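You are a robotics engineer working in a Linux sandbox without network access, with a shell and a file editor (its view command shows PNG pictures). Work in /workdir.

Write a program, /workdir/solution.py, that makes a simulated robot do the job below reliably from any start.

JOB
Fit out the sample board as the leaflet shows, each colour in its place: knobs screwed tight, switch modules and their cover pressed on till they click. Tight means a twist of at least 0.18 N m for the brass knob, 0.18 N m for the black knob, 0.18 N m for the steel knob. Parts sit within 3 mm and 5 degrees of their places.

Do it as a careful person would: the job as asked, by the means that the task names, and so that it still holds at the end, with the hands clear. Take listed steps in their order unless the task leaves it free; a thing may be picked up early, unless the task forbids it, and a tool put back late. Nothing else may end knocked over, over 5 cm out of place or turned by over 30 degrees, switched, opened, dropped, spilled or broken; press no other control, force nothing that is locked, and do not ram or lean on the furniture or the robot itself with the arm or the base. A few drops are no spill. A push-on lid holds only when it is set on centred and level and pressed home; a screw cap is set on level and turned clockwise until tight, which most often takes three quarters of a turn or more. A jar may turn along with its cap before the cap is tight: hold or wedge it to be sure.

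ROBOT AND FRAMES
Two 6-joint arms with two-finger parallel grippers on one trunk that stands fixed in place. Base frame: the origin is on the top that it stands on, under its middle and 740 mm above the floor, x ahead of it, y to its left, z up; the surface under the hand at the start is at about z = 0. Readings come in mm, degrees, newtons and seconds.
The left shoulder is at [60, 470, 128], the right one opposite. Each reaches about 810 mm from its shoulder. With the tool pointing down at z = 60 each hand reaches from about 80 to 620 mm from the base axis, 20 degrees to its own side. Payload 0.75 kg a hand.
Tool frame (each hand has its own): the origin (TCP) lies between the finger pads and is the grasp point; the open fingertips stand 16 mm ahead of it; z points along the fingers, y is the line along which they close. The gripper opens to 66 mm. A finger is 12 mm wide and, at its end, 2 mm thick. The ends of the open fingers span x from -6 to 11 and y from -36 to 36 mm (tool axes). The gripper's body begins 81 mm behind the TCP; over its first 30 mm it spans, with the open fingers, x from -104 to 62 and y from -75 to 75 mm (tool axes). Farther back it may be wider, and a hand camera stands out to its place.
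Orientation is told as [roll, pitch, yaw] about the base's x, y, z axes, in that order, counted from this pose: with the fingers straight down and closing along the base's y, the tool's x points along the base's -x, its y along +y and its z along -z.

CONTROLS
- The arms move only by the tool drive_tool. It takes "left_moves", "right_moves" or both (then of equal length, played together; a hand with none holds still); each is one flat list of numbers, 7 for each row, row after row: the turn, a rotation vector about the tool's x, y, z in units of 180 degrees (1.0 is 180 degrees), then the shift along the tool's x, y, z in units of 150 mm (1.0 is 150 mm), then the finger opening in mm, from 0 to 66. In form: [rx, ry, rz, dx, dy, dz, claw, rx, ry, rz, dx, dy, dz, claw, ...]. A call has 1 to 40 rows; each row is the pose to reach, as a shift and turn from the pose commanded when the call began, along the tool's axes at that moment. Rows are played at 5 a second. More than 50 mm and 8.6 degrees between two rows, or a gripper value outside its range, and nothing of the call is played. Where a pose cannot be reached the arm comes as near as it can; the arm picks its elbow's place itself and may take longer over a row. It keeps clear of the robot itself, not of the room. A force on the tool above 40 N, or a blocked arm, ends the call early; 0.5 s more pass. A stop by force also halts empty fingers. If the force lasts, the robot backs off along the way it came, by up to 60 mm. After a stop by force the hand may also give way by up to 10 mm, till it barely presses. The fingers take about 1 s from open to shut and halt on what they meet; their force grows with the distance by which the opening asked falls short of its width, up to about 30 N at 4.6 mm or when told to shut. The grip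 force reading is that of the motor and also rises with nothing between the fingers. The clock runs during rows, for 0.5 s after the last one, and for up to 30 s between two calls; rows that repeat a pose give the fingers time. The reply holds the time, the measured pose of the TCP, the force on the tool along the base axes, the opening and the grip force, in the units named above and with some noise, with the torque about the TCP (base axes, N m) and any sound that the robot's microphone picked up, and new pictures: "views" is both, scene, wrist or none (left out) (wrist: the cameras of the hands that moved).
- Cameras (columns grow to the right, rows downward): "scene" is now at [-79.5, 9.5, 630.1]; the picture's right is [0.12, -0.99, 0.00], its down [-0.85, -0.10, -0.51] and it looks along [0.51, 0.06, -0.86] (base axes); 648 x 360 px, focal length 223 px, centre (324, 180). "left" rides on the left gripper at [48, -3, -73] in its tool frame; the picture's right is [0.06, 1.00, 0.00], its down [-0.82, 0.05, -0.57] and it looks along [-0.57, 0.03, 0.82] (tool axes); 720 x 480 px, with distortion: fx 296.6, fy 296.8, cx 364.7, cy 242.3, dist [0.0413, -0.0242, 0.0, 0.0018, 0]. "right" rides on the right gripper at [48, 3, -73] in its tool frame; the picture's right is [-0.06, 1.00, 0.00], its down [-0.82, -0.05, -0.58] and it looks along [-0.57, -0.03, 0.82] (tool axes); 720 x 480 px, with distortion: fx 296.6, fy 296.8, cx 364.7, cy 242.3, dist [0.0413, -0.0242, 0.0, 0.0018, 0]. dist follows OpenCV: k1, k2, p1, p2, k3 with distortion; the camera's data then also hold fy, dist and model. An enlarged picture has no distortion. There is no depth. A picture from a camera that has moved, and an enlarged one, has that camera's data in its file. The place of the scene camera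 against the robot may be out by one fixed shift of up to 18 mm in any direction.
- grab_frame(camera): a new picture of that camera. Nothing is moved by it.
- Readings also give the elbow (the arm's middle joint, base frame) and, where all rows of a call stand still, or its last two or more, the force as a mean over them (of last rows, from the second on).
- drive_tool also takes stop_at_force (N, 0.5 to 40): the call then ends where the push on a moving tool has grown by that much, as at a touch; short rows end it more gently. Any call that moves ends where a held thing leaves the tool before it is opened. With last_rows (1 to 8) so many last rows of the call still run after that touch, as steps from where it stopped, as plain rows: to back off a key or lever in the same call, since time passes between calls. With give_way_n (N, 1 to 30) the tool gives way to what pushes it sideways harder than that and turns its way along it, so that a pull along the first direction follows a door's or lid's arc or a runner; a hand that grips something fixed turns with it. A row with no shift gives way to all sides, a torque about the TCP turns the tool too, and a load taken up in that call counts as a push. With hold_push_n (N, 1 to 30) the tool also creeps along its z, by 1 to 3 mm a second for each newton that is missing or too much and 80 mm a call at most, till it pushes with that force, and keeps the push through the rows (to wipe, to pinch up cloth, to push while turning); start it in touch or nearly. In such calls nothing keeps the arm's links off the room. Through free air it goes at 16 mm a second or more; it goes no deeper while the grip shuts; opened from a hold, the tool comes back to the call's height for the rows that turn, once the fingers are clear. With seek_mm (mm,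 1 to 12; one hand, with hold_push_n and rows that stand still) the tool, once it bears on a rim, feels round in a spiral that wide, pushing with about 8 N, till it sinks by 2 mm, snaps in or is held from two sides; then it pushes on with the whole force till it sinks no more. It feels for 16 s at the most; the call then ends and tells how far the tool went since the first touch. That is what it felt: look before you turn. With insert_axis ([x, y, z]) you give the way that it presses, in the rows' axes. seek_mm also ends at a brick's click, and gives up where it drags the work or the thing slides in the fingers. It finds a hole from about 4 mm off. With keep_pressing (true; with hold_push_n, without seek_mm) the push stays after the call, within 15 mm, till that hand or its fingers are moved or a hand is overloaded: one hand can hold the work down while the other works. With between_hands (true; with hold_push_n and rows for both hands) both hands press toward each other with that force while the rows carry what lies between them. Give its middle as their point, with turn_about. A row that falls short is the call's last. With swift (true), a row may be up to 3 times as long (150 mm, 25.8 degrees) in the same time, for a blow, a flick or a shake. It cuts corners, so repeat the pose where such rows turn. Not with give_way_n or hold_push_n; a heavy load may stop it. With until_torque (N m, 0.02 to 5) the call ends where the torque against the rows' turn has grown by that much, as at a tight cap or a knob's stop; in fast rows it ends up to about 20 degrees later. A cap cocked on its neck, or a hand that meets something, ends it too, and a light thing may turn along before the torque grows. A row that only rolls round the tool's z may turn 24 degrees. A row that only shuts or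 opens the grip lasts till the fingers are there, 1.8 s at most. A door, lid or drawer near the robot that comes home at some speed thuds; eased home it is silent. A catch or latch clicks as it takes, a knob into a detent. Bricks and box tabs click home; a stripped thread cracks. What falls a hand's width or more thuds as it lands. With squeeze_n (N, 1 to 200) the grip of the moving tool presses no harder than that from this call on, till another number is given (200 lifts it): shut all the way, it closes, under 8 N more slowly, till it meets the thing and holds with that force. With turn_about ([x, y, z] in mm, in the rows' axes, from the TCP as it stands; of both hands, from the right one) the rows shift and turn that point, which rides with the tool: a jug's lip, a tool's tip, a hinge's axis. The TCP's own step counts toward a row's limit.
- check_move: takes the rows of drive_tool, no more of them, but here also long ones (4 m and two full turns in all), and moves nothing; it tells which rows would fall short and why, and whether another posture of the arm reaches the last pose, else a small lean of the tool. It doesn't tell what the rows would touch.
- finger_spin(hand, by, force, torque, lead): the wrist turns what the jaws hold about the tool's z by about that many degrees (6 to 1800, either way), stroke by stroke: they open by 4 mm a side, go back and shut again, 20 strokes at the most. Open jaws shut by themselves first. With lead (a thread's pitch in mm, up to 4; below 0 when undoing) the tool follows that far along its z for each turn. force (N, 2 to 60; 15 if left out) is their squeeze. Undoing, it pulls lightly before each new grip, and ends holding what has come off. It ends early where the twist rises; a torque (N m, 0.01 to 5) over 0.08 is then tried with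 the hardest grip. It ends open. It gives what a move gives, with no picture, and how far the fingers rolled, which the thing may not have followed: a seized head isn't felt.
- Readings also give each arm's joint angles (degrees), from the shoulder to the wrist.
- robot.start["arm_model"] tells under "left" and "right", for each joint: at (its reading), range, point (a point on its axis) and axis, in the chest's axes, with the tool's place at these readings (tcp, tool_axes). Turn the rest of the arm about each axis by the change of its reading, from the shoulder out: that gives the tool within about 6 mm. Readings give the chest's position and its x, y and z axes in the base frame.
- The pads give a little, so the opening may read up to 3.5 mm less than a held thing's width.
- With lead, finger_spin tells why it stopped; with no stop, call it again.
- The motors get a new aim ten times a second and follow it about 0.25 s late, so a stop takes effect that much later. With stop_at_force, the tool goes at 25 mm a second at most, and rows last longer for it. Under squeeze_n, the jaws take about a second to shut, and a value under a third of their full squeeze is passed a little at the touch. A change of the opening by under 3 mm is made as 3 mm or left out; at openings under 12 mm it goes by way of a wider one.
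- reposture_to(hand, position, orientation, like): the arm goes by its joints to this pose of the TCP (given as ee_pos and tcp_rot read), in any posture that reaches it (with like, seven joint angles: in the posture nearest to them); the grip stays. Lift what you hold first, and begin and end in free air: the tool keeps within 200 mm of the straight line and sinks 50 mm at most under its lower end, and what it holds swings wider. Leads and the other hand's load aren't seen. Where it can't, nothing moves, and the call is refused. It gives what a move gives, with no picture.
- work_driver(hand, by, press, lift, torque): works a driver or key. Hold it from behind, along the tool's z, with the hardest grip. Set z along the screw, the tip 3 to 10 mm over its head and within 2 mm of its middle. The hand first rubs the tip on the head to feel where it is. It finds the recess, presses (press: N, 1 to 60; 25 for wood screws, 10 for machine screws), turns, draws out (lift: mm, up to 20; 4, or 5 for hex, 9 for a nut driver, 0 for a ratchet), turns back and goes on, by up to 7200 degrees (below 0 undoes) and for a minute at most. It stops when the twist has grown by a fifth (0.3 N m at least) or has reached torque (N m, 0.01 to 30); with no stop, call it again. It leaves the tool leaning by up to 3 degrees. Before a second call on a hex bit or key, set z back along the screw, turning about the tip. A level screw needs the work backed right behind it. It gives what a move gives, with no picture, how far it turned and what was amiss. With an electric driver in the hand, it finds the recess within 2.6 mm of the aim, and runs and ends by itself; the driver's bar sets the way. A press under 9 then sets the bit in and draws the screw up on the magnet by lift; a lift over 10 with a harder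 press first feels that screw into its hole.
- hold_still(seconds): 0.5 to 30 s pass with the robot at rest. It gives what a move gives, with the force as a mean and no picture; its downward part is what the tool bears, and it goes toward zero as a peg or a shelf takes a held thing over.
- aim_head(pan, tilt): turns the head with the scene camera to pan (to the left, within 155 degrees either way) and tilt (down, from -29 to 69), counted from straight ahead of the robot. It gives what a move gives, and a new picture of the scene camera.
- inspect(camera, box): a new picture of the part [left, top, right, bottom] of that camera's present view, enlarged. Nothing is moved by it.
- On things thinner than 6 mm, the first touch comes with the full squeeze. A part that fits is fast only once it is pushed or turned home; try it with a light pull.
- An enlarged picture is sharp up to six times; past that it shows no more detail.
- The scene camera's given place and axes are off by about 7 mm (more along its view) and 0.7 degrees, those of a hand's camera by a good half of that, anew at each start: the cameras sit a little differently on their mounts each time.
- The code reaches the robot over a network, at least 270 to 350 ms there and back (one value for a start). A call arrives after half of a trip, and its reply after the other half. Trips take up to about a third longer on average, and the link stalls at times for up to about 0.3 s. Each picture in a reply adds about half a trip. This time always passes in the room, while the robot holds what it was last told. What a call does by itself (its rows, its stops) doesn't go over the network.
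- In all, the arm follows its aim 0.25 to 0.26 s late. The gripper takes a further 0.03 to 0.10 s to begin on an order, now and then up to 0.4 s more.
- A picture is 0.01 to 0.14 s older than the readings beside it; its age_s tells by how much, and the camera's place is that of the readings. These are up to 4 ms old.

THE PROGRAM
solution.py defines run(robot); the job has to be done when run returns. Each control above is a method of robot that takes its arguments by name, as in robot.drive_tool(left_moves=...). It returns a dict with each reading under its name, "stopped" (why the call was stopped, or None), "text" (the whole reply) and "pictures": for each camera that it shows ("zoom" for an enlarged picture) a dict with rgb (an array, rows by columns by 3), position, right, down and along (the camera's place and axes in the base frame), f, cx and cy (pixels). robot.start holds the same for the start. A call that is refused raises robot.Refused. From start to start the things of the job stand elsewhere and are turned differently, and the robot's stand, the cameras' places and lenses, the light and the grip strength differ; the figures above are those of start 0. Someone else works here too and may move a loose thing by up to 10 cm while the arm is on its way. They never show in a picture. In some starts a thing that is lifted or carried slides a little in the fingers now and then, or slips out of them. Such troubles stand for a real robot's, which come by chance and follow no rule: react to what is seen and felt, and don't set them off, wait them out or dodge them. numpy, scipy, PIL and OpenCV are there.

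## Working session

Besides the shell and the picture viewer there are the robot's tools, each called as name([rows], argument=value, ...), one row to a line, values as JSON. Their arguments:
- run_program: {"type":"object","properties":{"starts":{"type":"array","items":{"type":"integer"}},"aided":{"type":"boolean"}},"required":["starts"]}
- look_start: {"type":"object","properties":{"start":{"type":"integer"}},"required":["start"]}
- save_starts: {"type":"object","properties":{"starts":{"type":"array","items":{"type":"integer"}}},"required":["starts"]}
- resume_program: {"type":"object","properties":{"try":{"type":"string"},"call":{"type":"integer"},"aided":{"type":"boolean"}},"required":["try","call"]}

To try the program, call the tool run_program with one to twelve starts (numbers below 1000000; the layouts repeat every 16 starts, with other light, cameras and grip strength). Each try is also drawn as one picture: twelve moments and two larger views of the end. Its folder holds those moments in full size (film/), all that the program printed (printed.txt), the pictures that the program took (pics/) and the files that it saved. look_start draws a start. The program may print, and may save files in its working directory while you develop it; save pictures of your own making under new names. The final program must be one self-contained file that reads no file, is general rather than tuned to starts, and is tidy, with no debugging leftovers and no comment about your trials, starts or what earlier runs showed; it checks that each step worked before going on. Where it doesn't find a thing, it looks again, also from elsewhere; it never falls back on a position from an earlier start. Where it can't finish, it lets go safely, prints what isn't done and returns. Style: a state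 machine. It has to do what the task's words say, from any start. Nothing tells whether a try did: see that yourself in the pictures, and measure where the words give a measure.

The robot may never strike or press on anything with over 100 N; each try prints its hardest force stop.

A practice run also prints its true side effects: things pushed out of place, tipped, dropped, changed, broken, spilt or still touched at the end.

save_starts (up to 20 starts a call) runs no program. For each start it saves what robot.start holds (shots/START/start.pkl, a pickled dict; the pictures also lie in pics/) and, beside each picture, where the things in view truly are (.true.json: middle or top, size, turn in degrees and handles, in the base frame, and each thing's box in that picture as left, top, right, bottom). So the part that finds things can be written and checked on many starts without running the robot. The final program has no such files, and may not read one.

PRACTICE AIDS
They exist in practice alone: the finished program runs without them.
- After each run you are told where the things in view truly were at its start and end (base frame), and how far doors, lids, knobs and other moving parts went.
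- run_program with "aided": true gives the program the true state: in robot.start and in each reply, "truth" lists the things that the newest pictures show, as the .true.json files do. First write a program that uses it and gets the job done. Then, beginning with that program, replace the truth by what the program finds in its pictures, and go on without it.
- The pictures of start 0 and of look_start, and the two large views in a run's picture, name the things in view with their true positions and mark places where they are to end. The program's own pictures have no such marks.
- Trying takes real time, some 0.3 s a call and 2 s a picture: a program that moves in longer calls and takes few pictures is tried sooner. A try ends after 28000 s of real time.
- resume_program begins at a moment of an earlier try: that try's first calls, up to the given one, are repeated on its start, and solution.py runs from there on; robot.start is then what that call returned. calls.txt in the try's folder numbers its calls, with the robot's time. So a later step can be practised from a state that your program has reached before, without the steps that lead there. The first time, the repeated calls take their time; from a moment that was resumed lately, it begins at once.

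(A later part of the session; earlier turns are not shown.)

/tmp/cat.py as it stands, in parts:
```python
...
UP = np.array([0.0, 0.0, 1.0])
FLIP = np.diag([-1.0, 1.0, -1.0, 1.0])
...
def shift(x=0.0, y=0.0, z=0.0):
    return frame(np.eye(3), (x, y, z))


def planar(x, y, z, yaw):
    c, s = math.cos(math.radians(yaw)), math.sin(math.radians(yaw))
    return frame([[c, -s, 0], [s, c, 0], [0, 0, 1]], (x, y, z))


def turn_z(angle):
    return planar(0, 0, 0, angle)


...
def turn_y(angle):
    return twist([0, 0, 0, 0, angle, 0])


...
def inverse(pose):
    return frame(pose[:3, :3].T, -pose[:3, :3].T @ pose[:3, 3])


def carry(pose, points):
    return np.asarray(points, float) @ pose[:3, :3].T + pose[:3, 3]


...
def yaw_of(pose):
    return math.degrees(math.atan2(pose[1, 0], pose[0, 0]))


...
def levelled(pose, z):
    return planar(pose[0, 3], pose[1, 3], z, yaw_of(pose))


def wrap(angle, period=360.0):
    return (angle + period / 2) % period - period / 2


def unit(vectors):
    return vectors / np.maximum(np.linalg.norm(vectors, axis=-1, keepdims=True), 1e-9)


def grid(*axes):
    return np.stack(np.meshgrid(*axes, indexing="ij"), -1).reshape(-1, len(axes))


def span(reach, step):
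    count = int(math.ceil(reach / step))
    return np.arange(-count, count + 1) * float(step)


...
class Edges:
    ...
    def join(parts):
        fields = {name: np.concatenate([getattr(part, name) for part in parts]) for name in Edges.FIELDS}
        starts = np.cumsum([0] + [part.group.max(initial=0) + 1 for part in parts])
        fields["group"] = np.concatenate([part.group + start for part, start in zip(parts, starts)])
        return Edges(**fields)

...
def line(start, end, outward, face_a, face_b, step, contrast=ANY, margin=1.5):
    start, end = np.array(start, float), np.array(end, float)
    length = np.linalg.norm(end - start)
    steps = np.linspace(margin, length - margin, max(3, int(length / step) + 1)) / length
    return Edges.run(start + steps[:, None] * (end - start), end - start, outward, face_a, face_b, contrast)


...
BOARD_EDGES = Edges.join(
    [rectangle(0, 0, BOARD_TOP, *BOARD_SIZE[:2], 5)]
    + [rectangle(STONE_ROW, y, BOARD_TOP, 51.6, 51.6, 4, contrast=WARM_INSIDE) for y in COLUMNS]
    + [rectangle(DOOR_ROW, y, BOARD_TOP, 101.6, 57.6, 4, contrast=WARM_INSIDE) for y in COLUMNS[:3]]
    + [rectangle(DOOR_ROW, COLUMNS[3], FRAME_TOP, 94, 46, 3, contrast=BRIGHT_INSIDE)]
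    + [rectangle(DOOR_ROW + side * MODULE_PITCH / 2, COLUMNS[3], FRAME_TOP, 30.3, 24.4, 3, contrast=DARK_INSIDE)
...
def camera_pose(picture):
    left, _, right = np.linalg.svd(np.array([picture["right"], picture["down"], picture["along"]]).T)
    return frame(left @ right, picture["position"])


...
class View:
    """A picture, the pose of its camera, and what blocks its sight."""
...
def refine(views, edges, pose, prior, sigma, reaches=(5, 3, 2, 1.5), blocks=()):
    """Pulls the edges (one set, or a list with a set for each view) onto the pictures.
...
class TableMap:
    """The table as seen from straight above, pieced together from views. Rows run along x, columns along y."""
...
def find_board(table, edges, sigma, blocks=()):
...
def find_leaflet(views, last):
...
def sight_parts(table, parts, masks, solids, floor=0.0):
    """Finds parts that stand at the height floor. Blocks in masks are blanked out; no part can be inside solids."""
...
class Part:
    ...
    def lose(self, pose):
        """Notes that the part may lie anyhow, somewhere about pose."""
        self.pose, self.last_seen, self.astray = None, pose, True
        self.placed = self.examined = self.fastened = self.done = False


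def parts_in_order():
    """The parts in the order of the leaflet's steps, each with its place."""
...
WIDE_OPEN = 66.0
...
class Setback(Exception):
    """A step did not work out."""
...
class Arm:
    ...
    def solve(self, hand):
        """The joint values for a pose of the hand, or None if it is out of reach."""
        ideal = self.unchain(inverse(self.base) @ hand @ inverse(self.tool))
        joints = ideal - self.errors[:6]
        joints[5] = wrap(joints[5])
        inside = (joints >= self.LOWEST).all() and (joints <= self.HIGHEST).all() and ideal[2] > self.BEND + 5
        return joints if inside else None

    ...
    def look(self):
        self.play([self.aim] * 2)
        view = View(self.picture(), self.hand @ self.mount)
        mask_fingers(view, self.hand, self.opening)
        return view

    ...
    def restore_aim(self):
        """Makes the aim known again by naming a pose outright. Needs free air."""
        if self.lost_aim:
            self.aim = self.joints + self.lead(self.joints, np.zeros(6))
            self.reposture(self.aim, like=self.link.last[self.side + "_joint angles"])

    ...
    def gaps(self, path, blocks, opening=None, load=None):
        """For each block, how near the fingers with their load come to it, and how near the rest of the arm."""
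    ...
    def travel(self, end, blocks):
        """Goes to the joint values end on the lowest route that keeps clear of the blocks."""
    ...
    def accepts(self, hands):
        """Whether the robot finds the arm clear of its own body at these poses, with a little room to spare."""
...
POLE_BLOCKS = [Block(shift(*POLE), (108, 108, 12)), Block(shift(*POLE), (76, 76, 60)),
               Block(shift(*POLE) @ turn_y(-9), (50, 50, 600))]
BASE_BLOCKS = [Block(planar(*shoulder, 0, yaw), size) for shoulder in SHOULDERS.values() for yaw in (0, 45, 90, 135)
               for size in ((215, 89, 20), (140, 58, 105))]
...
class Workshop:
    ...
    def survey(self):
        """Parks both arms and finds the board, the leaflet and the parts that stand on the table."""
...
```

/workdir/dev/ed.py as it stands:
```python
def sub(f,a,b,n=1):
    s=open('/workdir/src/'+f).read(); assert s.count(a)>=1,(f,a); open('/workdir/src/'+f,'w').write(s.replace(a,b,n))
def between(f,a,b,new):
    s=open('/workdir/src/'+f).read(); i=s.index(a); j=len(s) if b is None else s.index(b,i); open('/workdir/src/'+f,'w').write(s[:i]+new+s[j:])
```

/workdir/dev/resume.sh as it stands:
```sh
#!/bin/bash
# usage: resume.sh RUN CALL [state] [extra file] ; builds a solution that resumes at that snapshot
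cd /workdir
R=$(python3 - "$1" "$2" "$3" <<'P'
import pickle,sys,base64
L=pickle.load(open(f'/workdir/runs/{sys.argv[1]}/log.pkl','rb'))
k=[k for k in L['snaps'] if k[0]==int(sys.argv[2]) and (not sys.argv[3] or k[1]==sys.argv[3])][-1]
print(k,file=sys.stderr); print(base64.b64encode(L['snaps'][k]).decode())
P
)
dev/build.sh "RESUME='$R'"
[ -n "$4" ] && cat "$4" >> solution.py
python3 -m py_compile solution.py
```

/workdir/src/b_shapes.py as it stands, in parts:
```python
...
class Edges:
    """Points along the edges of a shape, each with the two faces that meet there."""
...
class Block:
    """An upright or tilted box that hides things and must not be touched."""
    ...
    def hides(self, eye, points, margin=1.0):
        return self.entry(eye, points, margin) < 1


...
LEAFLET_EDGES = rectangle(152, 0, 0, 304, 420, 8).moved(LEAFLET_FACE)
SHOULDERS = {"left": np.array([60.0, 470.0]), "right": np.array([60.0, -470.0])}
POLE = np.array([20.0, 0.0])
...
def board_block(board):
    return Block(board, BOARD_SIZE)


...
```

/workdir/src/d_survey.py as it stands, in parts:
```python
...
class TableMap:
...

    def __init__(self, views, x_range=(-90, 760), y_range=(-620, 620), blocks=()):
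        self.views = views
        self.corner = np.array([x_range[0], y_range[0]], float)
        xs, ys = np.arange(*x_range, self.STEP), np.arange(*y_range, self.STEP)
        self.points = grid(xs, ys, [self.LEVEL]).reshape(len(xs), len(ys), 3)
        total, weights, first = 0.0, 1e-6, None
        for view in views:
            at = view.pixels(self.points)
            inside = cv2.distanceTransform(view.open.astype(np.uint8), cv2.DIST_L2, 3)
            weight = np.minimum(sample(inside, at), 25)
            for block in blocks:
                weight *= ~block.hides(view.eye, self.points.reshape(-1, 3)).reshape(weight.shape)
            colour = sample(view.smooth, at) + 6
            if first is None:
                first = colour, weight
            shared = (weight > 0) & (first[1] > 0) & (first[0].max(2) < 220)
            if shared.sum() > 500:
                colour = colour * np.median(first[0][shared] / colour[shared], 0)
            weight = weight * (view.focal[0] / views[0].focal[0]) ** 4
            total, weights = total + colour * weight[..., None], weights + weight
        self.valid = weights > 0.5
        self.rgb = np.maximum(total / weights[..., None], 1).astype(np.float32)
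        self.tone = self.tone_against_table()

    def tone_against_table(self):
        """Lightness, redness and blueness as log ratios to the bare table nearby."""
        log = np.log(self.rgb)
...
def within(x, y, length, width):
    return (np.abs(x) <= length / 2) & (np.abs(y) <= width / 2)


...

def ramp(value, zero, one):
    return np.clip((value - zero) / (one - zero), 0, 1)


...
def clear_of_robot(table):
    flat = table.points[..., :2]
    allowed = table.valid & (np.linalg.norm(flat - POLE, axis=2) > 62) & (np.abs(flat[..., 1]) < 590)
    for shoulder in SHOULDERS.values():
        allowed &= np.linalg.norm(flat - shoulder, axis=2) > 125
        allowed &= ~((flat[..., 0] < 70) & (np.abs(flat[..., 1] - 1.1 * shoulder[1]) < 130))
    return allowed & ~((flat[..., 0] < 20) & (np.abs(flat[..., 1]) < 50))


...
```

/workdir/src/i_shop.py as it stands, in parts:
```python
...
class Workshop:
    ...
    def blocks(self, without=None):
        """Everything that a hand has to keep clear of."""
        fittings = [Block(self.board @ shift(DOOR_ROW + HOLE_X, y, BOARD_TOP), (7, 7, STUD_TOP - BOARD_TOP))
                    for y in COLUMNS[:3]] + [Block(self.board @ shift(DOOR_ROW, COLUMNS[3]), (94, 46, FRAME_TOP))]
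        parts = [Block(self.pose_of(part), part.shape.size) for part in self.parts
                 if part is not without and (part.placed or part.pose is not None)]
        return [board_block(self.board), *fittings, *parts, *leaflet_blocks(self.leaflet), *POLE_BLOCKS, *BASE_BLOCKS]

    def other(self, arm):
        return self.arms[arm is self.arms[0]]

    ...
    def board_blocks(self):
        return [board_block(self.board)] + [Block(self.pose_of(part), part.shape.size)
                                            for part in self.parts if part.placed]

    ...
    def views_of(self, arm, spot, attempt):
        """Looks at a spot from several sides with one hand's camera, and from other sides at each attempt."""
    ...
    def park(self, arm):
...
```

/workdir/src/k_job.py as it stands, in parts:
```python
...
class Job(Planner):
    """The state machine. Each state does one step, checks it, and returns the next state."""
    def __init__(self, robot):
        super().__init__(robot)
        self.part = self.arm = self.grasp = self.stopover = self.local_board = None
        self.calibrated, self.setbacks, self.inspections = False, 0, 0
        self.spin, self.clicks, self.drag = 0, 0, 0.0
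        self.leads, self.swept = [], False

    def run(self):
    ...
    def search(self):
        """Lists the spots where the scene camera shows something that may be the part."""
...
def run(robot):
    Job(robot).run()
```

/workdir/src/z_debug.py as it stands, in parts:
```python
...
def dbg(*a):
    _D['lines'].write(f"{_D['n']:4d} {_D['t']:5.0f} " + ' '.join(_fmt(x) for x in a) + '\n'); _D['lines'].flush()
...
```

```bash
cd /workdir && for i in 318 340 344 349 368 372 377 381 405 409 413 432 437 441 445 449 453; do python3 -c "
import json,math;d=json.load(open('runs/030_start115/pics/${i}_left.json'));print($i,d['position'],d['along'],'yaw',round(math.degrees(math.atan2(d['along'][1],d['along'][0]))))"; done
python3 - <<'P'
from PIL import Image
R='/workdir/runs/030_start115/'
ims=[Image.open(R+'film/07_832s.png').convert('RGB').resize((648,360))]+[Image.open(R+f'pics/{n}.png').convert('RGB').resize((540,360)) for n in ('331_zoom','340_left','381_left')]
W=Image.new('RGB',(1188,720))
W.paste(ims[0],(0,0));W.paste(ims[1],(648,0));W.paste(ims[2],(0,360));W.paste(ims[3],(648,360));W.save('/tmp/m.png')
P
```

```text
318 [59.1, 95.4, 145.4] [-0.2402, 0.4726, -0.848] yaw 117
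340 [115.1, 199.4, 160.8] [-0.4719, -0.3589, -0.8053] yaw -143
344 [63.3, 207.5, 193.8] [0.0453, -0.6217, -0.782] yaw -86
349 [13.0, 133.6, 157.9] [0.5193, -0.304, -0.7987] yaw -30
368 [95.0, 186.7, 160.9] [-0.4981, -0.32, -0.8059] yaw -147
372 [41.9, 199.6, 194.5] [-0.0061, -0.618, -0.7862] yaw -91
377 [-14.1, 172.7, 159.2] [0.4919, -0.3469, -0.7985] yaw -35
381 [596.1, 580.0, 158.2] [0.3983, -0.4345, -0.8078] yaw -47
405 [68.6, 207.8, 157.1] [-0.0106, -0.6126, -0.7904] yaw -91
409 [15.9, 136.2, 194.1] [0.4998, -0.3517, -0.7915] yaw -35
413 [15.8, 117.3, 161.6] [0.5148, 0.2281, -0.8265] yaw 24
432 [48.4, 200.9, 157.6] [-0.0583, -0.6133, -0.7877] yaw -95
437 [-10.3, 175.1, 192.5] [0.4681, -0.3881, -0.7939] yaw -40
441 [-15.3, 135.4, 161.4] [0.531, 0.1817, -0.8277] yaw 19
445 [568.9, 532.3, 159.2] [0.5988, 0.0494, -0.7993] yaw 5
449 [588.6, 474.2, 197.1] [0.3105, 0.526, -0.7918] yaw 59
453 [651.5, 476.9, 159.2] [-0.2665, 0.4945, -0.8273] yaw 118
```

View /tmp/m.png

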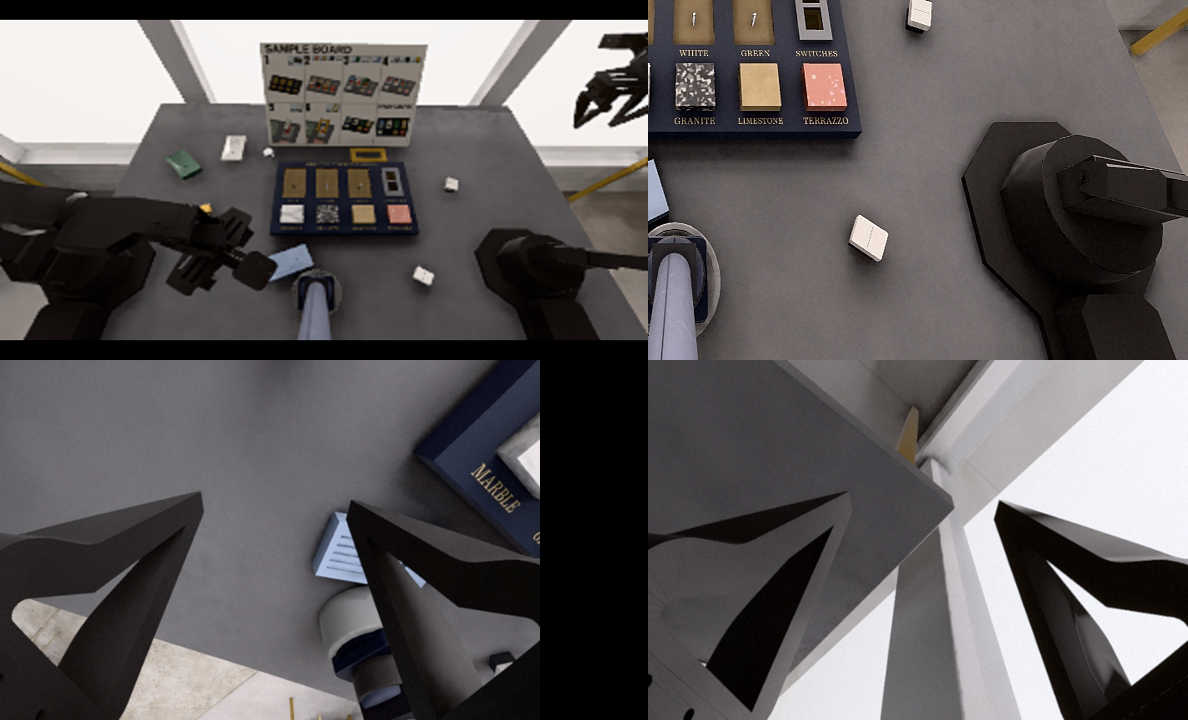

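```bash
cd /workdir && python3 - <<'P'
from PIL import Image
import glob
W=Image.new('RGB',(4*400,4*222))
runs=[f'030_start{s}' for s in range(104,116)]+['029_start100','029_start101','029_start102','029_start103']
for i,r in enumerate(runs):
    f=sorted(glob.glob(f'runs/{r}/pics/*_scene.png'),key=lambda s:int(s.split('/')[-1].split('_')[0]))[2]
    W.paste(Image.open(f).convert('RGB').resize((400,222)),(i%4*400,i//4*222))
W.save('/tmp/m.png')
P
```

```text
(no output)
```

View /tmp/m.png

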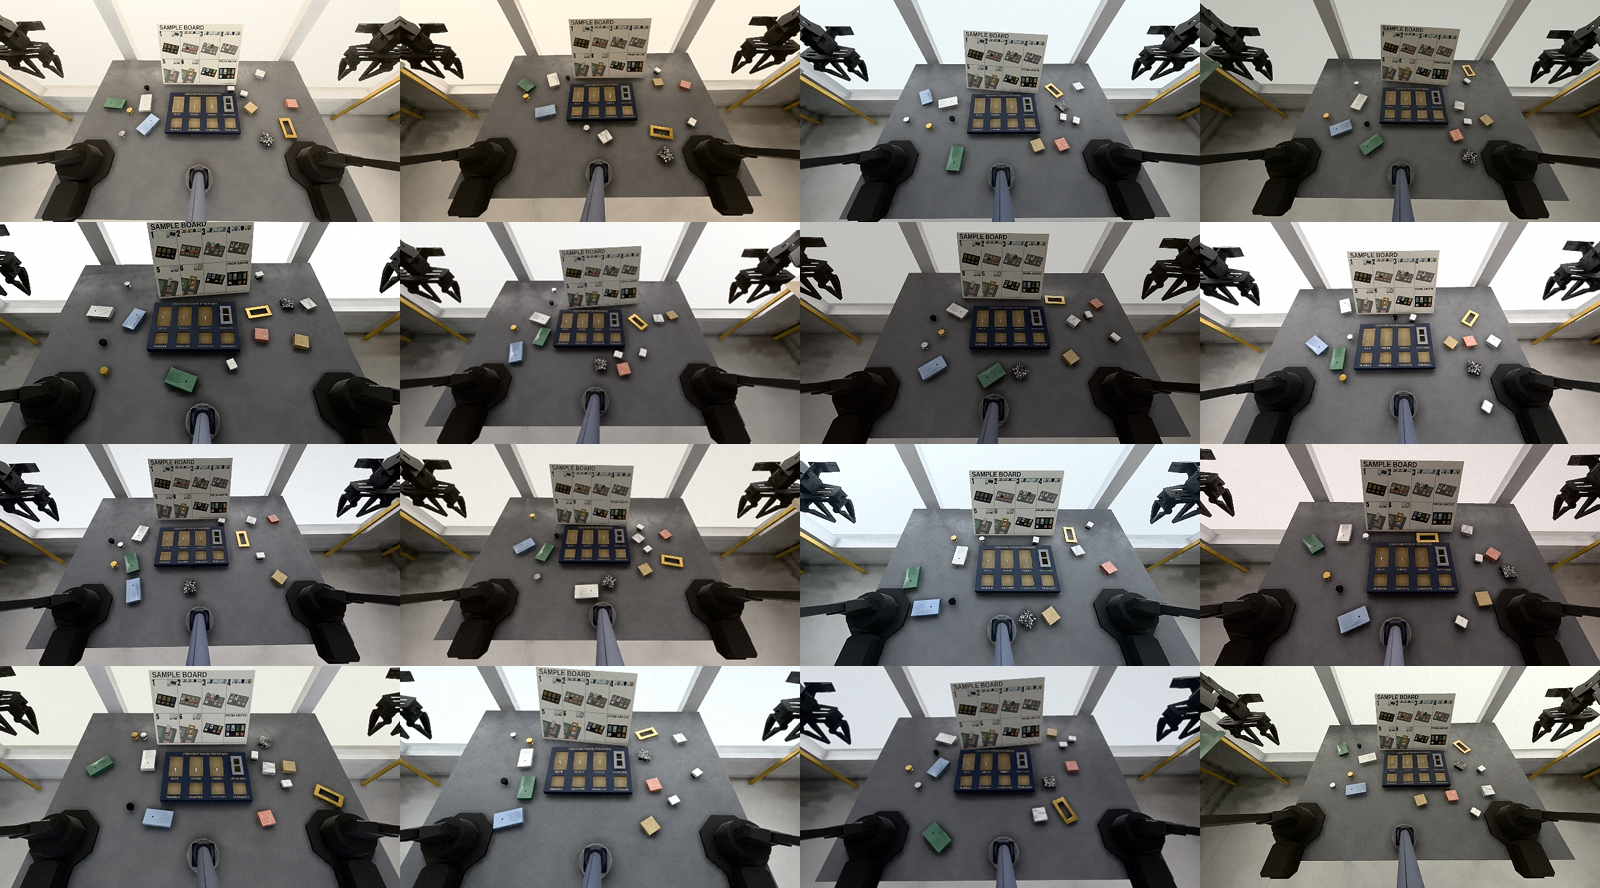

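```bash
cd /workdir && cat > dev/off.py <<'P'
import glob, json, os, sys, numpy as np, cv2
from PIL import Image
def lib():
    src=''.join(open(f).read() for f in sorted(glob.glob('/workdir/src/[a-y]_*.py')))
    G=dict(dbg=lambda *a:None,dbg_fit=lambda *a,**k:None,dbg_state=lambda *a:None,dbg_stop=lambda p:False,__name__='lib')
    exec(compile(src,'lib','exec'),G); return G
def pics(run):
    fs=sorted(glob.glob(f'/workdir/runs/{run}/pics/*.png'),key=lambda s:int(os.path.basename(s).split('_')[0]))
    return fs
def load(f):
    d=json.load(open(f[:-4]+'.json')); d['rgb']=np.array(Image.open(f).convert('RGB')); return d
def surveys(run):
    fs=pics(run); out=[]
    for i,f in enumerate(fs):
        if f.endswith('_scene.png') and all(g.endswith('_zoom.png') for g in fs[i+1:i+7]) and len(fs[i+1:i+7])==6: out.append(fs[i:i+7])
    return out
P
cat > dev/w1.py <<'P'
from off import *
globals().update(lib())
runs=[f'030_start{s}' for s in (104,106,107,108,111,113,114,115)]
ims=[]
for r in runs:
    ps=[load(f) for f in surveys(r)[0]]
    views=[View(p,camera_pose(p)) for p in ps]
    b=find_board(TableMap(views),BOARD_EDGES,[30,30,12,1,1,4]).pose
    err=levelled(b,0)@inverse(b)
    for v in views: v.pose=err@v.pose
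    TableMap.LEVEL=0.0
    t=TableMap(views,(-150,950),(-760,760))
    TableMap.LEVEL=20.0
    im=np.clip(t.rgb,0,255).astype(np.uint8)[::-1,::-1].copy()
    for x in range(600,901,100): cv2.line(im,(0,int((950-x)/2)),(25,int((950-x)/2)),(255,0,0),1); cv2.putText(im,str(x),(26,int((950-x)/2)+4),0,.45,(255,0,0))
    for y in (-600,-500,500,600): cv2.line(im,(int((760-y)/2),230),(int((760-y)/2),260),(255,0,0),1)
    cv2.putText(im,f'{r[4:]} {b[0,3]:.0f} {b[1,3]:.0f}',(260,540),0,.8,(255,255,0),2)
    ims.append(cv2.resize(im,None,fx=.55,fy=.55,interpolation=cv2.INTER_AREA))
Image.fromarray(np.vstack([np.hstack(ims[:4]),np.hstack(ims[4:])])).save('/tmp/m.png')
P
cd dev && python3 w1.py
```

```text
(no output)
```

View /tmp/m.png

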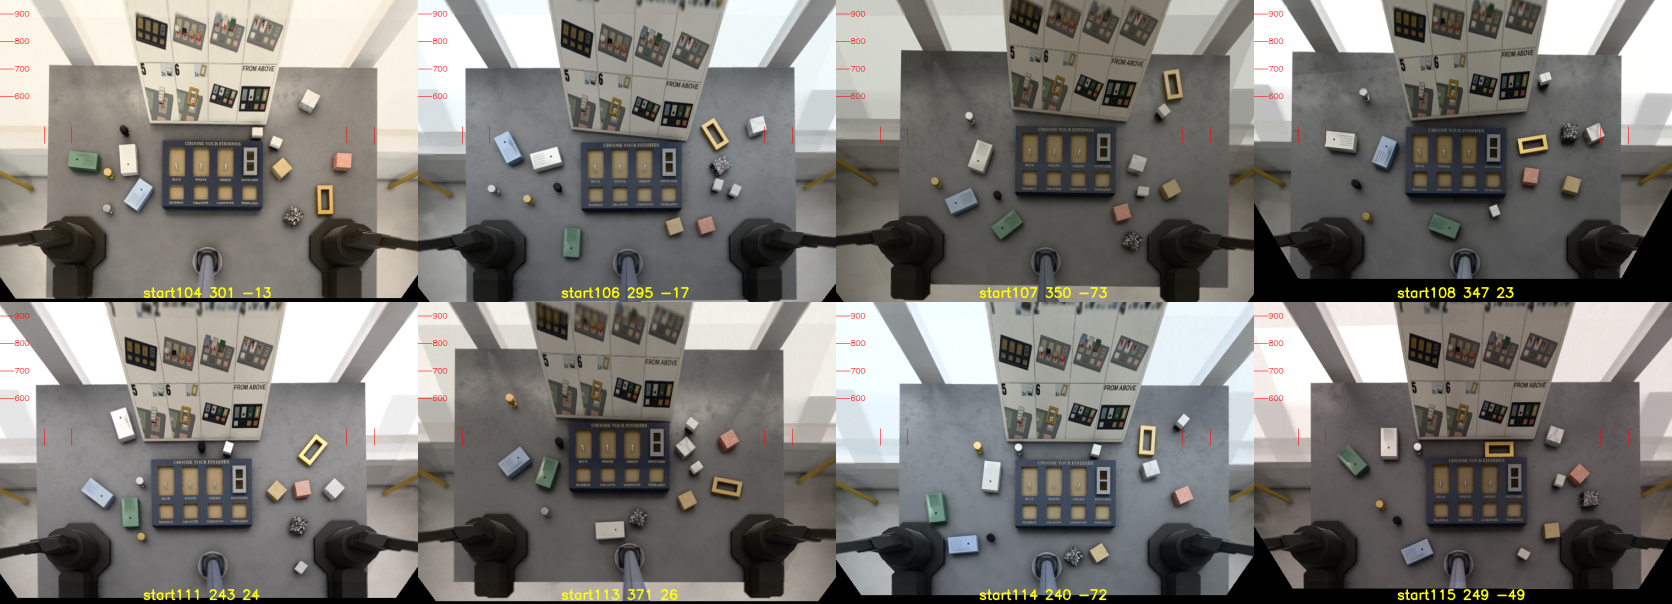

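```bash
cd /workdir && grep -n reposture runs/030_start112/calls.txt | awk '{printf "%s ", $1}' | sed 's/:[0-9]*//g'; echo; python3 - <<'P'
L=[l.split() for l in open('/workdir/runs/030_start112/calls.txt')]
s='';t=0
for l in L:
    n,tt,name=int(l[0]),float(l[1]),l[3]
    if 470<=n<=850: s+= (f' [{n}]' if n%20==0 else '')+ (f' {tt-t:.1f}' if name=='drive_tool' else ' '+name[0].upper())
    t=tt
print(s)
P
grep -n "thread_catches" -A22 src/k_job.py | sed -n 1,60p
```

```text
1 2 12 13 509 626 689 840 
 11.7 1.0 1.2 3.9 1.6 1.7 1.6 1.7 1.7 1.4 [480] 11.6 1.2 1.2 3.8 1.4 10.0 1.0 1.2 4.0 1.6 1.8 1.4 10.9 1.0 1.6 4.1 1.4 9.7 1.0 1.2 [500] 3.9 1.6 1.6 1.7 6.9 1.1 1.8 1.6 2.0 R 3.4 1.3 G 1.8 2.2 1.2 1.6 1.0 1.6 1.6 [520] 1.8 1.6 1.6 1.6 1.9 1.6 1.6 1.7 1.6 1.6 1.6 1.7 1.6 1.0 1.9 1.6 2.0 1.3 G 4.8 [540] G I I I I I I C 3.1 1.2 G 2.2 1.3 G 1.8 2.3 2.5 1.8 1.2 G [560] 7.1 1.3 G 2.1 1.2 G 1.9 1.6 2.3 1.6 6.1 1.6 1.0 1.8 1.6 2.1 1.3 G 7.6 1.2 [580] G 1.8 2.2 1.0 1.5 2.0 1.7 1.7 1.6 12.0 1.0 1.3 3.8 1.4 10.9 1.1 1.2 3.8 1.6 1.7 [600] 1.4 12.0 1.1 1.2 3.8 1.7 10.8 1.0 1.2 4.0 1.4 11.6 1.0 1.3 3.8 1.4 11.7 1.0 1.3 3.9 [620] 1.5 6.3 1.0 1.9 1.6 2.2 R 3.5 1.2 G 1.8 1.7 1.7 2.2 1.0 1.1 1.0 1.7 1.8 1.6 [640] 1.7 1.6 1.7 1.7 1.6 1.6 1.0 1.9 1.6 2.0 1.2 G 5.7 G I I I I I I [660] C 3.1 1.2 G 2.0 1.2 G 1.8 1.7 2.3 1.6 2.4 1.9 1.3 G 7.4 1.3 G 2.1 1.2 [680] G 1.9 1.6 1.6 1.6 1.8 1.7 2.1 2.6 R 2.4 1.2 G 2.0 2.3 1.1 1.8 1.7 2.0 6.4 [700] C 6.1 1.2 G 2.2 1.3 G 1.8 1.7 1.6 1.7 2.2 2.4 1.8 1.2 G 4.3 1.2 G 2.1 [720] 1.3 G 1.8 1.7 1.9 1.7 1.6 1.7 2.2 2.5 1.7 5.8 1.6 1.9 1.0 1.9 1.6 2.1 1.2 G [740] 7.0 1.2 G 2.0 1.7 2.2 1.0 1.6 2.1 1.6 1.7 1.6 1.7 1.6 9.2 1.0 1.3 3.8 1.6 1.6 [760] 1.7 1.7 8.4 1.0 1.2 4.1 1.6 1.7 1.6 1.7 10.0 1.0 1.3 3.7 1.7 11.6 1.0 2.1 3.8 1.6 [780] 1.6 1.7 9.3 1.0 1.3 3.8 1.7 1.6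 1.6 1.6 1.7 1.9 1.6 1.6 1.0 1.8 1.6 2.2 7.5 G [800] I I I I I I 7.8 1.2 G 2.1 1.2 G 2.0 1.8 1.9 1.6 1.7 2.2 1.2 1.3 [820] 2.1 1.6 1.6 1.6 1.6 8.4 1.1 1.2 4.0 1.6 1.7 1.6 1.6 1.7 1.4 6.1 1.0 1.8 1.7 2.1 [840] R 3.6 1.2 G 1.9 1.6 1.6 1.7 2.2 1.1 1.0
347:                part.placed = self.thread_catches()
348-            elif self.lower(floor - 1, floor + 3.0):
349-                self.circle(0, 6.0)
350-                part.placed = True
351-            if part.placed:
352-                self.let_go()
353-                return self.check
354-        raise Setback(f"the {part.name} does not go in")
355-
356:    def thread_catches(self):
357-        """Gives the knob its first turn and tries it with a light pull."""
358-        arm = self.arm
359-        arm.roll(150 - arm.joints[5], until_torque=0.15)
360-        self.drag = float(np.clip(arm.resistance, 0.03, 0.09))
361-        before, hand = self.height(), arm.hand
362-        for lift in (1.5, 3.0):
363-            arm.move(shift(z=lift) @ hand, 2.5, learn=False)
364-            dbg('  pull', lift, before, self.height() - before, self.drag, arm.force)
365-            if self.height() - before > 0.6:
366-                arm.move(shift(z=10) @ hand, 4, learn=False)
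367-                arm.restore_aim()
368-                return False
369-            if arm.force[2] < -6:
370-                break
371-        return True
372-
373-    def revisit(self):
374-        """Brings the empty hand back over a part that is in its place."""
375-        self.arm, self.spin = self.arm_for_place(self.part)
376-        self.local_board = self.board
377-        self.park(self.other(self.arm))
378-        self.arm.travel(self.arm.need(self.arm.within_reach(self.over_part(HOVER))), self.blocks())
```

```bash
cd /workdir && cp old/solution_030.py solution.py && grep -n "TableMap(\|lookout(\|leaflet_blocks(\|self.leaflet\|clear_of_robot\|\.astray" src/*.py | cut -c1-190; sed -n '/def examine/,/# Taking a part/p' src/k_job.py; sed -n '/def sight_part/,/def approach/p' src/k_job.py; cat dev/drop.py | head -50
```

```text
src/b_shapes.py:220:def leaflet_blocks(leaflet):
src/d_survey.py:203:def clear_of_robot(table):
src/d_survey.py:223:    blank, bare = np.zeros(len(points), bool), clear_of_robot(table).ravel()
src/d_trail.py:163:    weight *= clear_of_robot(table) & ~behind(table, explained, 5.0) & (reach < 690)
src/e_parts.py:17:        self.failures, self.rests, self.astray = 0, 0, False
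src/e_parts.py:24:        self.pose, self.last_seen, self.astray = None, pose, True
src/i_shop.py:16:        self.board = self.leaflet = self.scene_error = self.table = self.table_before = None
src/i_shop.py:24:        return [board_block(self.board), *fittings, *parts, *leaflet_blocks(self.leaflet), *POLE_BLOCKS, *BASE_BLOCKS]
src/i_shop.py:76:        fit = find_board(TableMap(views), edges, sigma)
src/i_shop.py:92:        self.leaflet = find_leaflet(views, self.leaflet)
src/i_shop.py:93:        self.table, masks = TableMap(views), self.board_blocks()
src/i_shop.py:95:        found = sight_parts(self.table, loose, masks, masks[:1] + leaflet_blocks(self.leaflet))
src/i_shop.py:99:            part.pose = found[part].pose if part in found and not part.astray else None
src/i_shop.py:103:        return leaflet_blocks(self.leaflet) + [Block(part.pose, part.shape.size) for part in self.parts
src/i_shop.py:121:    def lookout(self, arm, pose):
src/i_shop.py:138:        return [joints for joints in (self.lookout(arm, pose) for pose in poses) if joints is not None]
src/i_shop.py:147:            joints = self.lookout(arm, planar(*spot[:2], spot[2] + height, heading + turn) @ shift(-15) @ FLIP)
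src/i_shop.py:178:        self.leaflet = None if self.leaflet is None else change @ self.leaflet
src/j_plan.py:17:        blocks = leaflet_blocks(self.leaflet) + POLE_BLOCKS
src/k_job.py:101:                joints = self.lookout(arm, planar(x, arm.sign * y, 230, arm.sign * yaw) @ FLIP)
src/k_job.py:104:                    table = TableMap([arm.look()])
src/k_job.py:140:        part.astray = False
src/k_job.py:247:            part.pose, part.astray = levelled(pose, self.stopover[2, 3]), False
    def examine(self):
        """Has a close look at the next spot where the part may be."""
        part = self.part
        if not self.leads:
            if not self.swept:
                return self.sweep
            part.failures += 3
            raise Setback(f"the {part.name} is not to be found")
        eye, spot, overview = self.leads.pop(0)
        relief = Relief(spot, self.board, self.blocks(part)[1:])
        spot = relief.along_sight(eye, spot, 0.7 * part.shape.height)
        self.arm = min(self.arms, key=lambda arm: np.linalg.norm(arm.shoulder - spot))
        views = self.views_of(self.arm, spot, part.failures) + [view for view in [overview] if view is not None]
        if len(views) < 2:
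            return self.examine
        near = self.hiding(part, shift(*spot) @ inverse(part.shape.middle))
        fit = fit_fallen(views, part, relief, spot, near, self.board @ part.place)
        dbg('  examined', spot, '->', (fit.pose @ part.shape.middle)[:3, 3], 'yaw', yaw_of(fit.pose), 'tilt', tilt_of(fit.pose), fit.support, fit.strength, fit.count)
        for view in views: dbg_fit('fallen', view, part.wire, fit.pose)
        if fit.support < 0.65 or fit.strength < 0.5:
            return self.examine
        missing = [one for one in self.parts if one.shape is part.shape and one.pose is None and not one.placed]
        part = likeliest(self.table, missing, fit.pose)
        even = np.ptp(relief.at(carry(fit.pose, part.shape.hull))) < 1
        pose = fit.pose
        if part.shape is STONE:  # It is the same either way up.
            pose = min((pose, pose @ shift(z=STONE.height) @ FLIP), key=tilt_of)
        part.pose = levelled(pose, pose[2, 3]) if tilt_of(pose) < (8 if even else 2.5) else pose
        if part.shape is DOOR:
            part.pose = face_hole(views, part.pose)
        part.astray = False
        part.placed = part.examined = self.in_place(part)
        return self.choose if part is self.part else self.examine

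    # Taking a part
    def sight_part(self, reach):
        """Finds the part with the hand's camera; tells how far it is from where it was thought to be."""
        part, view = self.part, self.arm.look()
        fit = self.see_part(view, part, reach)
        if fit.support < 0.55:
            part.lose(part.pose)
            raise Setback(f"the {part.name} is not where it was")
        before, part.pose = part.pose, face_hole([view], fit.pose) if part.shape is DOOR else fit.pose
        change = offset(part.pose, before)
        return np.linalg.norm(change[:2]), np.linalg.norm(change[3:])

    def approach(self):

# development only: lets go of every part once on its way, to practise finding and taking it again
_dropped=set(); _bring=Job.bring; print=lambda *a,**k: None
def bring(self):
    arm,part=self.arm,self.part
    if part.name in _dropped: return _bring(self)
    _dropped.add(part.name); rng=np.random.default_rng(int(abs(self.board[0,3])*1000)+len(_dropped))
    self.local_board=self.board; self.spin=self.grasp.spin if part.shape is DOOR else self.arm_for_place(part,arm)[1]
    end=self.over_place(ENTRY[part.shape]+18); back=(arm.hand-end)[:3,3]*[1,1,0]
    d=unit(back)*min(np.linalg.norm(back),170)*rng.uniform(0,1)+rng.normal(0,10,3)*[1,1,0]
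    top=max([0]+[b.pose[2,3]+b.half[2] for b in self.blocks(part) if b.distance(end[:3,3]*[1,1,0]+d+[0,0,50])<70 and b.half[2]<40])
    d[2]=max(0,top+16-ENTRY[part.shape]-18)
    arm.travel(arm.need(arm.within_reach(shift(*d)@end)),self.blocks())
    dbg('DROP',part.name,(arm.hand@arm.held)[:3,3])
    arm.grip(66,5)
    raise Setback('let go')
Job.bring=bring
_choose=Job.choose
def choose(self):
    for p in self.parts:
        if p.failures>=5 and not p.done: p.done=True; dbg('GIVEN UP',p.name)
    return _choose(self)
Job.choose=choose
Job.inspect=Job.finish
```

```bash
cd /workdir/dev && sed -n '/^class TableMap/,/def tone_against_table/p' ../src/d_survey.py | head -12 && python3 - <<'P'
from ed import *
sub('b_shapes.py','''SHOULDERS = {''','''TABLE_DEPTH, TABLE_WIDTH = 850.0, 1200.0
TABLE_EDGES = Edges.join(
    [line((0, -TABLE_WIDTH / 2, 0), (0, TABLE_WIDTH / 2, 0), (1, 0, 0), UP, UP, 10)]
    + [line((-450, side * TABLE_WIDTH / 2, 0), (0, side * TABLE_WIDTH / 2, 0), (0, side, 0), UP, UP, 10)
       for side in (-1, 1)])
SHOULDERS = {''')
sub('b_shapes.py','''def leaflet_blocks(leaflet):''','''def wall_block(top):
    """The wall behind the table; the table top's frame is in the middle of its far edge."""
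    return Block(top @ shift(160, 0, -100), (300, 3000, 1200))


def leaflet_blocks(leaflet):''')
between('d_survey.py','    def __init__(self, views, x_range','        total, weights, first',
'''    def __init__(self, views, top=None):
        self.views = views
        xs, ys = np.arange(-90, 780, self.STEP), np.arange(-680, 680, self.STEP)
        self.corner = np.array([xs[0], ys[0]])
        self.points = grid(xs, ys, [self.LEVEL]).reshape(len(xs), len(ys), 3)
''')
sub('d_survey.py','''            for block in blocks:
                weight *= ~block.hides(view.eye, self.points.reshape(-1, 3)).reshape(weight.shape)
''','')
sub('d_survey.py','''        self.valid = weights > 0.5
''','''        self.valid = weights > 0.5
        if top is not None:
            eye = views[0].eye
            ground = carry(inverse(top), eye + (self.points - eye) * eye[2] / (eye[2] - self.LEVEL))
            self.valid &= within(ground[..., 0] + TABLE_DEPTH / 2, ground[..., 1], TABLE_DEPTH - 16, TABLE_WIDTH - 16)
''')
sub('d_survey.py','''def ramp(value''','''def find_table_top(overview, blocks):
    moves = grid(span(180, 5), span(140, 5), [0], span(4, 2))
    fits = [refine([overview], TABLE_EDGES, pose, pose, [10, 10, 0.5, 0.1, 0.1, 2], (3, 2, 1.5), blocks)
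            for pose in search(overview, TABLE_EDGES, shift(720), moves, 1.3, 4, blocks)]
    return levelled(max(fits, key=lambda fit: fit.strength).pose, 0)


def ramp(value''')
sub('d_survey.py',' > 62) & (np.abs(flat[..., 1]) < 590)',' > 62)')
sub('i_shop.py','self.board = self.leaflet = self.scene_error','self.board = self.leaflet = self.top = self.scene_error')
sub('i_shop.py','''        return [board_block(self.board), *fittings, *parts, *leaflet_blocks(self.leaflet), *POLE_BLOCKS, *BASE_BLOCKS]
''','''        return [board_block(self.board), *fittings, *parts, *self.backdrop(), *POLE_BLOCKS, *BASE_BLOCKS]

    def backdrop(self):
        return leaflet_blocks(self.leaflet) + [wall_block(self.top)]
''')
sub('i_shop.py','''        self.table, masks = TableMap(views), self.board_blocks()
''','''        self.top = find_table_top(views[0], leaflet_blocks(self.leaflet))
        dbg('  top', self.top[:2, 3], yaw_of(self.top), 'from board', (inverse(self.board) @ self.top)[:2, 3])
        self.table, masks = TableMap(views, self.top), self.board_blocks()
''')
sub('i_shop.py','masks[:1] + leaflet_blocks(self.leaflet))','masks[:1] + self.backdrop())')
sub('k_job.py','TableMap([arm.look()])','TableMap([arm.look()], self.top)')
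P
sed -n '/def lookout/,/def calibrate/p' ../src/i_shop.py; sed -n '/def park/,/def hiding/p' ../src/i_shop.py
```

```text
class TableMap:
    """The table as seen from straight above, pieced together from views. Rows run along x, columns along y."""

    STEP = 2.0
    LEVEL = 20.0

    def __init__(self, views, x_range=(-90, 760), y_range=(-620, 620), blocks=()):
        self.views = views
        self.corner = np.array([x_range[0], y_range[0]], float)
        xs, ys = np.arange(*x_range, self.STEP), np.arange(*y_range, self.STEP)
        self.points = grid(xs, ys, [self.LEVEL]).reshape(len(xs), len(ys), 3)
        total, weights, first = 0.0, 1e-6, None
    def lookout(self, arm, pose):
        """Joint values for a hand that looks down from a pose, or from nearer its shoulder; None if there are none."""
        for _ in range(9):
            joints = arm.solve(pose)
            if (joints is not None and joints[2] > 40 and arm.gaps([joints], self.blocks(), WIDE_OPEN).min() > 25
                    and arm.accepts([pose])):
                return joints
            pose = shift(*(-20 * unit(pose[:2, 3] - arm.shoulder[:2]))) @ pose
        return None

    def calibration_poses(self, arm):
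        """Poses from which a hand sees much of the board, from different sides and distances."""
        toward = unit(self.board[:2, 3] - arm.shoulder[:2])
        heading = math.degrees(math.atan2(toward[1], toward[0]))
        spots = [(-70, 70, 170, 0), (-70, 0, 100, 25), (-80, 130, 95, -25), (30, 130, 105, -85), (50, 90, 125, -125)]
        poses = [self.board @ planar(x, arm.sign * y, z, arm.sign * yaw) @ FLIP for x, y, z, yaw in spots]
        poses.append(planar(*(arm.shoulder[:2] + 270 * toward), 150, heading) @ turn_y(-12) @ FLIP)
        return [joints for joints in (self.lookout(arm, pose) for pose in poses) if joints is not None]

    def views_of(self, arm, spot, attempt):
        """Looks at a spot from several sides with one hand's camera, and from other sides at each attempt."""
        toward, views = spot[:2] - arm.shoulder[:2], []
        heading = math.degrees(math.atan2(toward[1], toward[0])) + wrap(55 * (attempt - 1), 135)
        self.park(self.other(arm))
        arm.claw = WIDE_OPEN
        for turn, height in ((-60, 75), (0, 110), (60, 75), (130, 90), (-130, 90)):
            joints = self.lookout(arm, planar(*spot[:2], spot[2] + height, heading + turn) @ shift(-15) @ FLIP)
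            if joints is not None:
                arm.travel(joints, self.blocks() + [Block(shift(*spot[:2]), (90, 90, spot[2] + 25))])
                views.append(arm.look())
            if len(views) == 3:
                break
        return views

    def calibrate(self):
    def park(self, arm):
        if not arm.parked:
            joints = arm.unchain(shift(PARK[0], arm.sign * PARK[1], PARK[2]) @ FLIP)
            if self.board is None:
                arm.reposture(joints)
            else:
                arm.travel(joints, self.blocks())
            arm.parked = True

    def hiding(self, part, pose):
```

```bash
cd /workdir/dev && python3 - <<'P'
from ed import *
between('i_shop.py','    def lookout(self','    def calibration_poses','''    def first_clear(self, arm, poses):
        """Joint values for the first of some poses that the open hand can take with room to spare, or None."""
        for pose in poses:
            joints = arm.solve(pose)
            if (joints is not None and joints[2] > 40 and arm.gaps([joints], self.blocks(), WIDE_OPEN).min() > 25
                    and arm.accepts([pose])):
                return joints
        return None

    def lookout(self, arm, pose):
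        """Joint values for a hand that looks down from a pose, or from nearer its shoulder."""
        inward = unit(arm.shoulder[:2] - pose[:2, 3])
        return self.first_clear(arm, [shift(*(distance * inward)) @ pose for distance in range(0, 180, 20)])

''')
between('i_shop.py','    def views_of(self','            if joints is not None:\n                arm.travel(joints, self.blocks() + ','''    def views_of(self, arm, spot, attempt):
        """Looks at a spot from several sides with one hand's camera, and from other sides at each attempt.

        Where the hand has no room or no reach over the spot, it leans away and still looks at it.
        """
        toward, views = spot[:2] - arm.shoulder[:2], []
        heading = math.degrees(math.atan2(toward[1], toward[0]))
        leans = [planar(*spot, heading + way) @ turn_y(-lean) @ turn_z(wrap(55 * (attempt - 1), 135) - way)
                 for lean, way in [(0, 0), *grid([10, 20, 30, 40], [0, -50, 50, 180])]]
        self.park(self.other(arm))
        arm.claw = WIDE_OPEN
        for turn, height in ((-60, 75), (0, 110), (60, 75), (130, 90), (-130, 90)):
            joints = self.first_clear(arm, [lean @ turn_z(turn) @ shift(-15, 0, height) @ FLIP for lean in leans])
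''')
sub('k_job.py','''            part.lose(part.pose)
            raise Setback(f"the {part.name} is not where it was")''','''            part.lose(part.pose)
            part.astray = part.failures + part.rests > 0  # One that was never touched has been moved, not dropped.
            raise Setback(f"the {part.name} is not where it was")''')
sub('k_job.py','''            part.failures += 3
''','''            part.failures, part.astray = part.failures + 3, False
''')
sub('k_job.py','''        views = self.views_of(self.arm, spot, part.failures) + [view for view in [overview] if view is not None]
''','''        if any(np.linalg.norm(spot - barred) < 50 for barred in self.barred):
            return self.examine
        try:
            views = self.views_of(self.arm, spot, part.failures) + [view for view in [overview] if view is not None]
        finally:
            if self.arm.lost_aim:  # The arm was stopped on its way, so it does not go there again.
                self.barred.append(spot)
''')
sub('k_job.py','self.leads, self.swept = [], False','self.leads, self.barred, self.swept = [], [], False')
P
cat > w2.py <<'P'
"""table edges and sightings, old against new, on the first surveys of many runs"""
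from off import *
import multiprocessing as mp
N=lib()
src=''.join(open(f).read() for f in sorted(glob.glob('/workdir/old/src_030/[a-y]_*.py')))
O=dict(dbg=lambda *a:None,dbg_fit=lambda *a,**k:None,dbg_state=lambda *a:None,__name__='old'); exec(compile(src,'old','exec'),O)
def one(r):
    cv2.setNumThreads(1)
    ps=[load(f) for f in surveys(r)[0]]; out=[]
    for G in (O,N):
        globals().update({k:v for k,v in G.items() if not k.startswith('__')})
        views=[View(p,camera_pose(p)) for p in ps]
        b=find_board(TableMap(views),BOARD_EDGES,[30,30,12,1,1,4]).pose
        err=levelled(b,0)@inverse(b); b=levelled(b,0)
        for v in views: v.pose=err@v.pose
        lf=find_leaflet(views,None); solids=[board_block(b)]+leaflet_blocks(lf)
        if G is N:
            top=find_table_top(views[0],leaflet_blocks(lf)); t=TableMap(views,top); solids.append(wall_block(top))
        else: t=TableMap(views)
        f=sight_parts(t,parts_in_order(),[board_block(b)],solids)
        out.append({p.name:(s.pose[:2,3],s.score) for p,s in f.items()})
    a,c=out; rel=inverse(b)@top
    d=[(k,round(np.linalg.norm(a[k][0]-c[k][0]))) for k in a if k in c and np.linalg.norm(a[k][0]-c[k][0])>2.5]
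    return f"{r} top {rel[0,3]:.0f} {rel[1,3]:.0f} {yaw_of(rel):.1f} n {len(a)} {len(c)} min {min(v[1] for v in a.values()):.2f} {min(v[1] for v in c.values()):.2f} {d}"
runs=[os.path.basename(r) for p in sys.argv[1:] for r in sorted(glob.glob(f'/workdir/runs/{p}_start*')) if glob.glob(r+'/pics/*_zoom.png')]
with mp.Pool(os.cpu_count()) as P:
    for l in P.imap(one,runs): print(l,flush=True)
P
nproc; time OMP_NUM_THREADS=1 OPENBLAS_NUM_THREADS=1 python3 w2.py 030 029 026
```

```text
2
030_start104 top 405 -0 -0.0 n 13 13 min 1.19 1.19 []
030_start105 top 408 1 -0.1 n 13 13 min 1.12 1.12 []
030_start106 top 408 1 -0.1 n 13 13 min 1.23 1.23 []
030_start107 top 407 1 -0.2 n 13 13 min 1.20 1.20 []
030_start108 top 408 1 -0.2 n 13 13 min 1.30 1.30 []
030_start109 top 406 0 -0.4 n 13 13 min 0.95 0.95 []
030_start110 top 406 -1 -0.1 n 13 13 min 0.97 0.97 []
030_start111 top 408 1 -0.2 n 13 13 min 0.95 0.95 []
030_start112 top 408 1 -0.1 n 13 13 min 1.17 1.17 []
030_start113 top 405 1 -0.1 n 13 13 min 1.09 1.09 []
030_start114 top 409 1 -0.2 n 13 13 min 1.11 1.11 []
030_start115 top 408 1 -0.0 n 13 13 min 1.23 1.23 []
029_start100 top 406 -1 -0.0 n 13 13 min 1.16 1.16 []
029_start101 top 409 1 -0.2 n 13 13 min 1.20 1.20 []
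029_start102 top 406 1 -0.1 n 13 13 min 1.18 1.18 []
029_start103 top 407 0 -0.1 n 13 13 min 1.31 1.31 []
029_start92 top 409 1 -0.1 n 13 13 min 1.25 1.25 []
029_start93 top 409 1 -0.2 n 13 13 min 1.21 1.21 []
029_start94 top 407 1 -0.1 n 13 13 min 1.10 1.10 []
029_start95 top 408 1 -0.3 n 12 12 min 1.28 1.28 []
029_start96 top 407 1 -0.2 n 13 13 min 1.14 1.14 []
029_start97 top 408 1 -0.1 n 13 13 min 1.21 1.21 []
029_start98 top 407 1 -0.1 n 13 13 min 1.03 1.03 []
029_start99 top 407 1 -0.1 n 13 13 min 1.19 1.19 []
026_start80 top 407 0 -0.4 n 13 13 min 1.14 1.14 []
026_start81 top 406 0 -0.2 n 12 13 min 1.19 1.19 [('far switch module', 153)]
026_start82 top 408 2 -0.2 n 13 13 min 1.11 1.11 []
026_start83 top 407 0 -0.1 n 13 13 min 1.13 1.13 []
026_start84 top 407 1 -0.3 n 13 13 min 1.19 1.19 []
026_start85 top 408 1 -0.2 n 13 13 min 1.28 1.28 []
026_start86 top 409 1 -0.1 n 13 13 min 1.18 1.18 []
026_start87 top 407 0 0.0 n 13 13 min 1.25 1.25 []
026_start88 top 407 0 -0.2 n 13 13 min 1.22 1.22 []
026_start89 top 408 1 -0.1 n 13 13 min 1.08 1.08 []
026_start90 top 408 1 -0.2 n 13 13 min 1.22 1.22 []
026_start91 top 408 1 -0.2 n 13 13 min 1.24 1.24 []
real	3m24.261s
user	6m40.695s
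sys	0m2.327s
```

```bash
cd /workdir && grep "STATE look_over\|STATE choose" runs/031_start115/trace.txt | sed -n 8,12p; cat > /tmp/x1.py <<'P'

STOP_AT='white door'
def EXPERIMENT(job):
    for arm in job.arms:
        arm.lost_aim=True; arm.restore_aim()
    job.survey()
    door=job.parts[4]
    dbg('survey gives', None if door.pose is None else (door.pose[:2,3], yaw_of(door.pose)))
    door.lose(planar(50,146,0,114)); door.failures=1
    job.table_before=None
    job.prepare=job.choose
    Job.run(job)
P
N=$(grep "STATE choose" runs/031_start115/trace.txt | grep terrazzo | tail -1 | awk '{print $1}'); echo $N; bash dev/resume.sh 031_start115 $N choose /tmp/x1.py; grep -n "dbg_stop" src/k_job.py
```

```text
 200   336 STATE choose limestone sample
 232   396 STATE look_over terrazzo sample
 240   401 STATE choose terrazzo sample
 258   449 STATE choose blue door
 283   481 STATE choose blue door
240
2584 ../solution.py
59:        if part.failures >= MOST_FAILURES or part.rests >= MOST_RESTS or dbg_stop(part):(240, 'choose')
```

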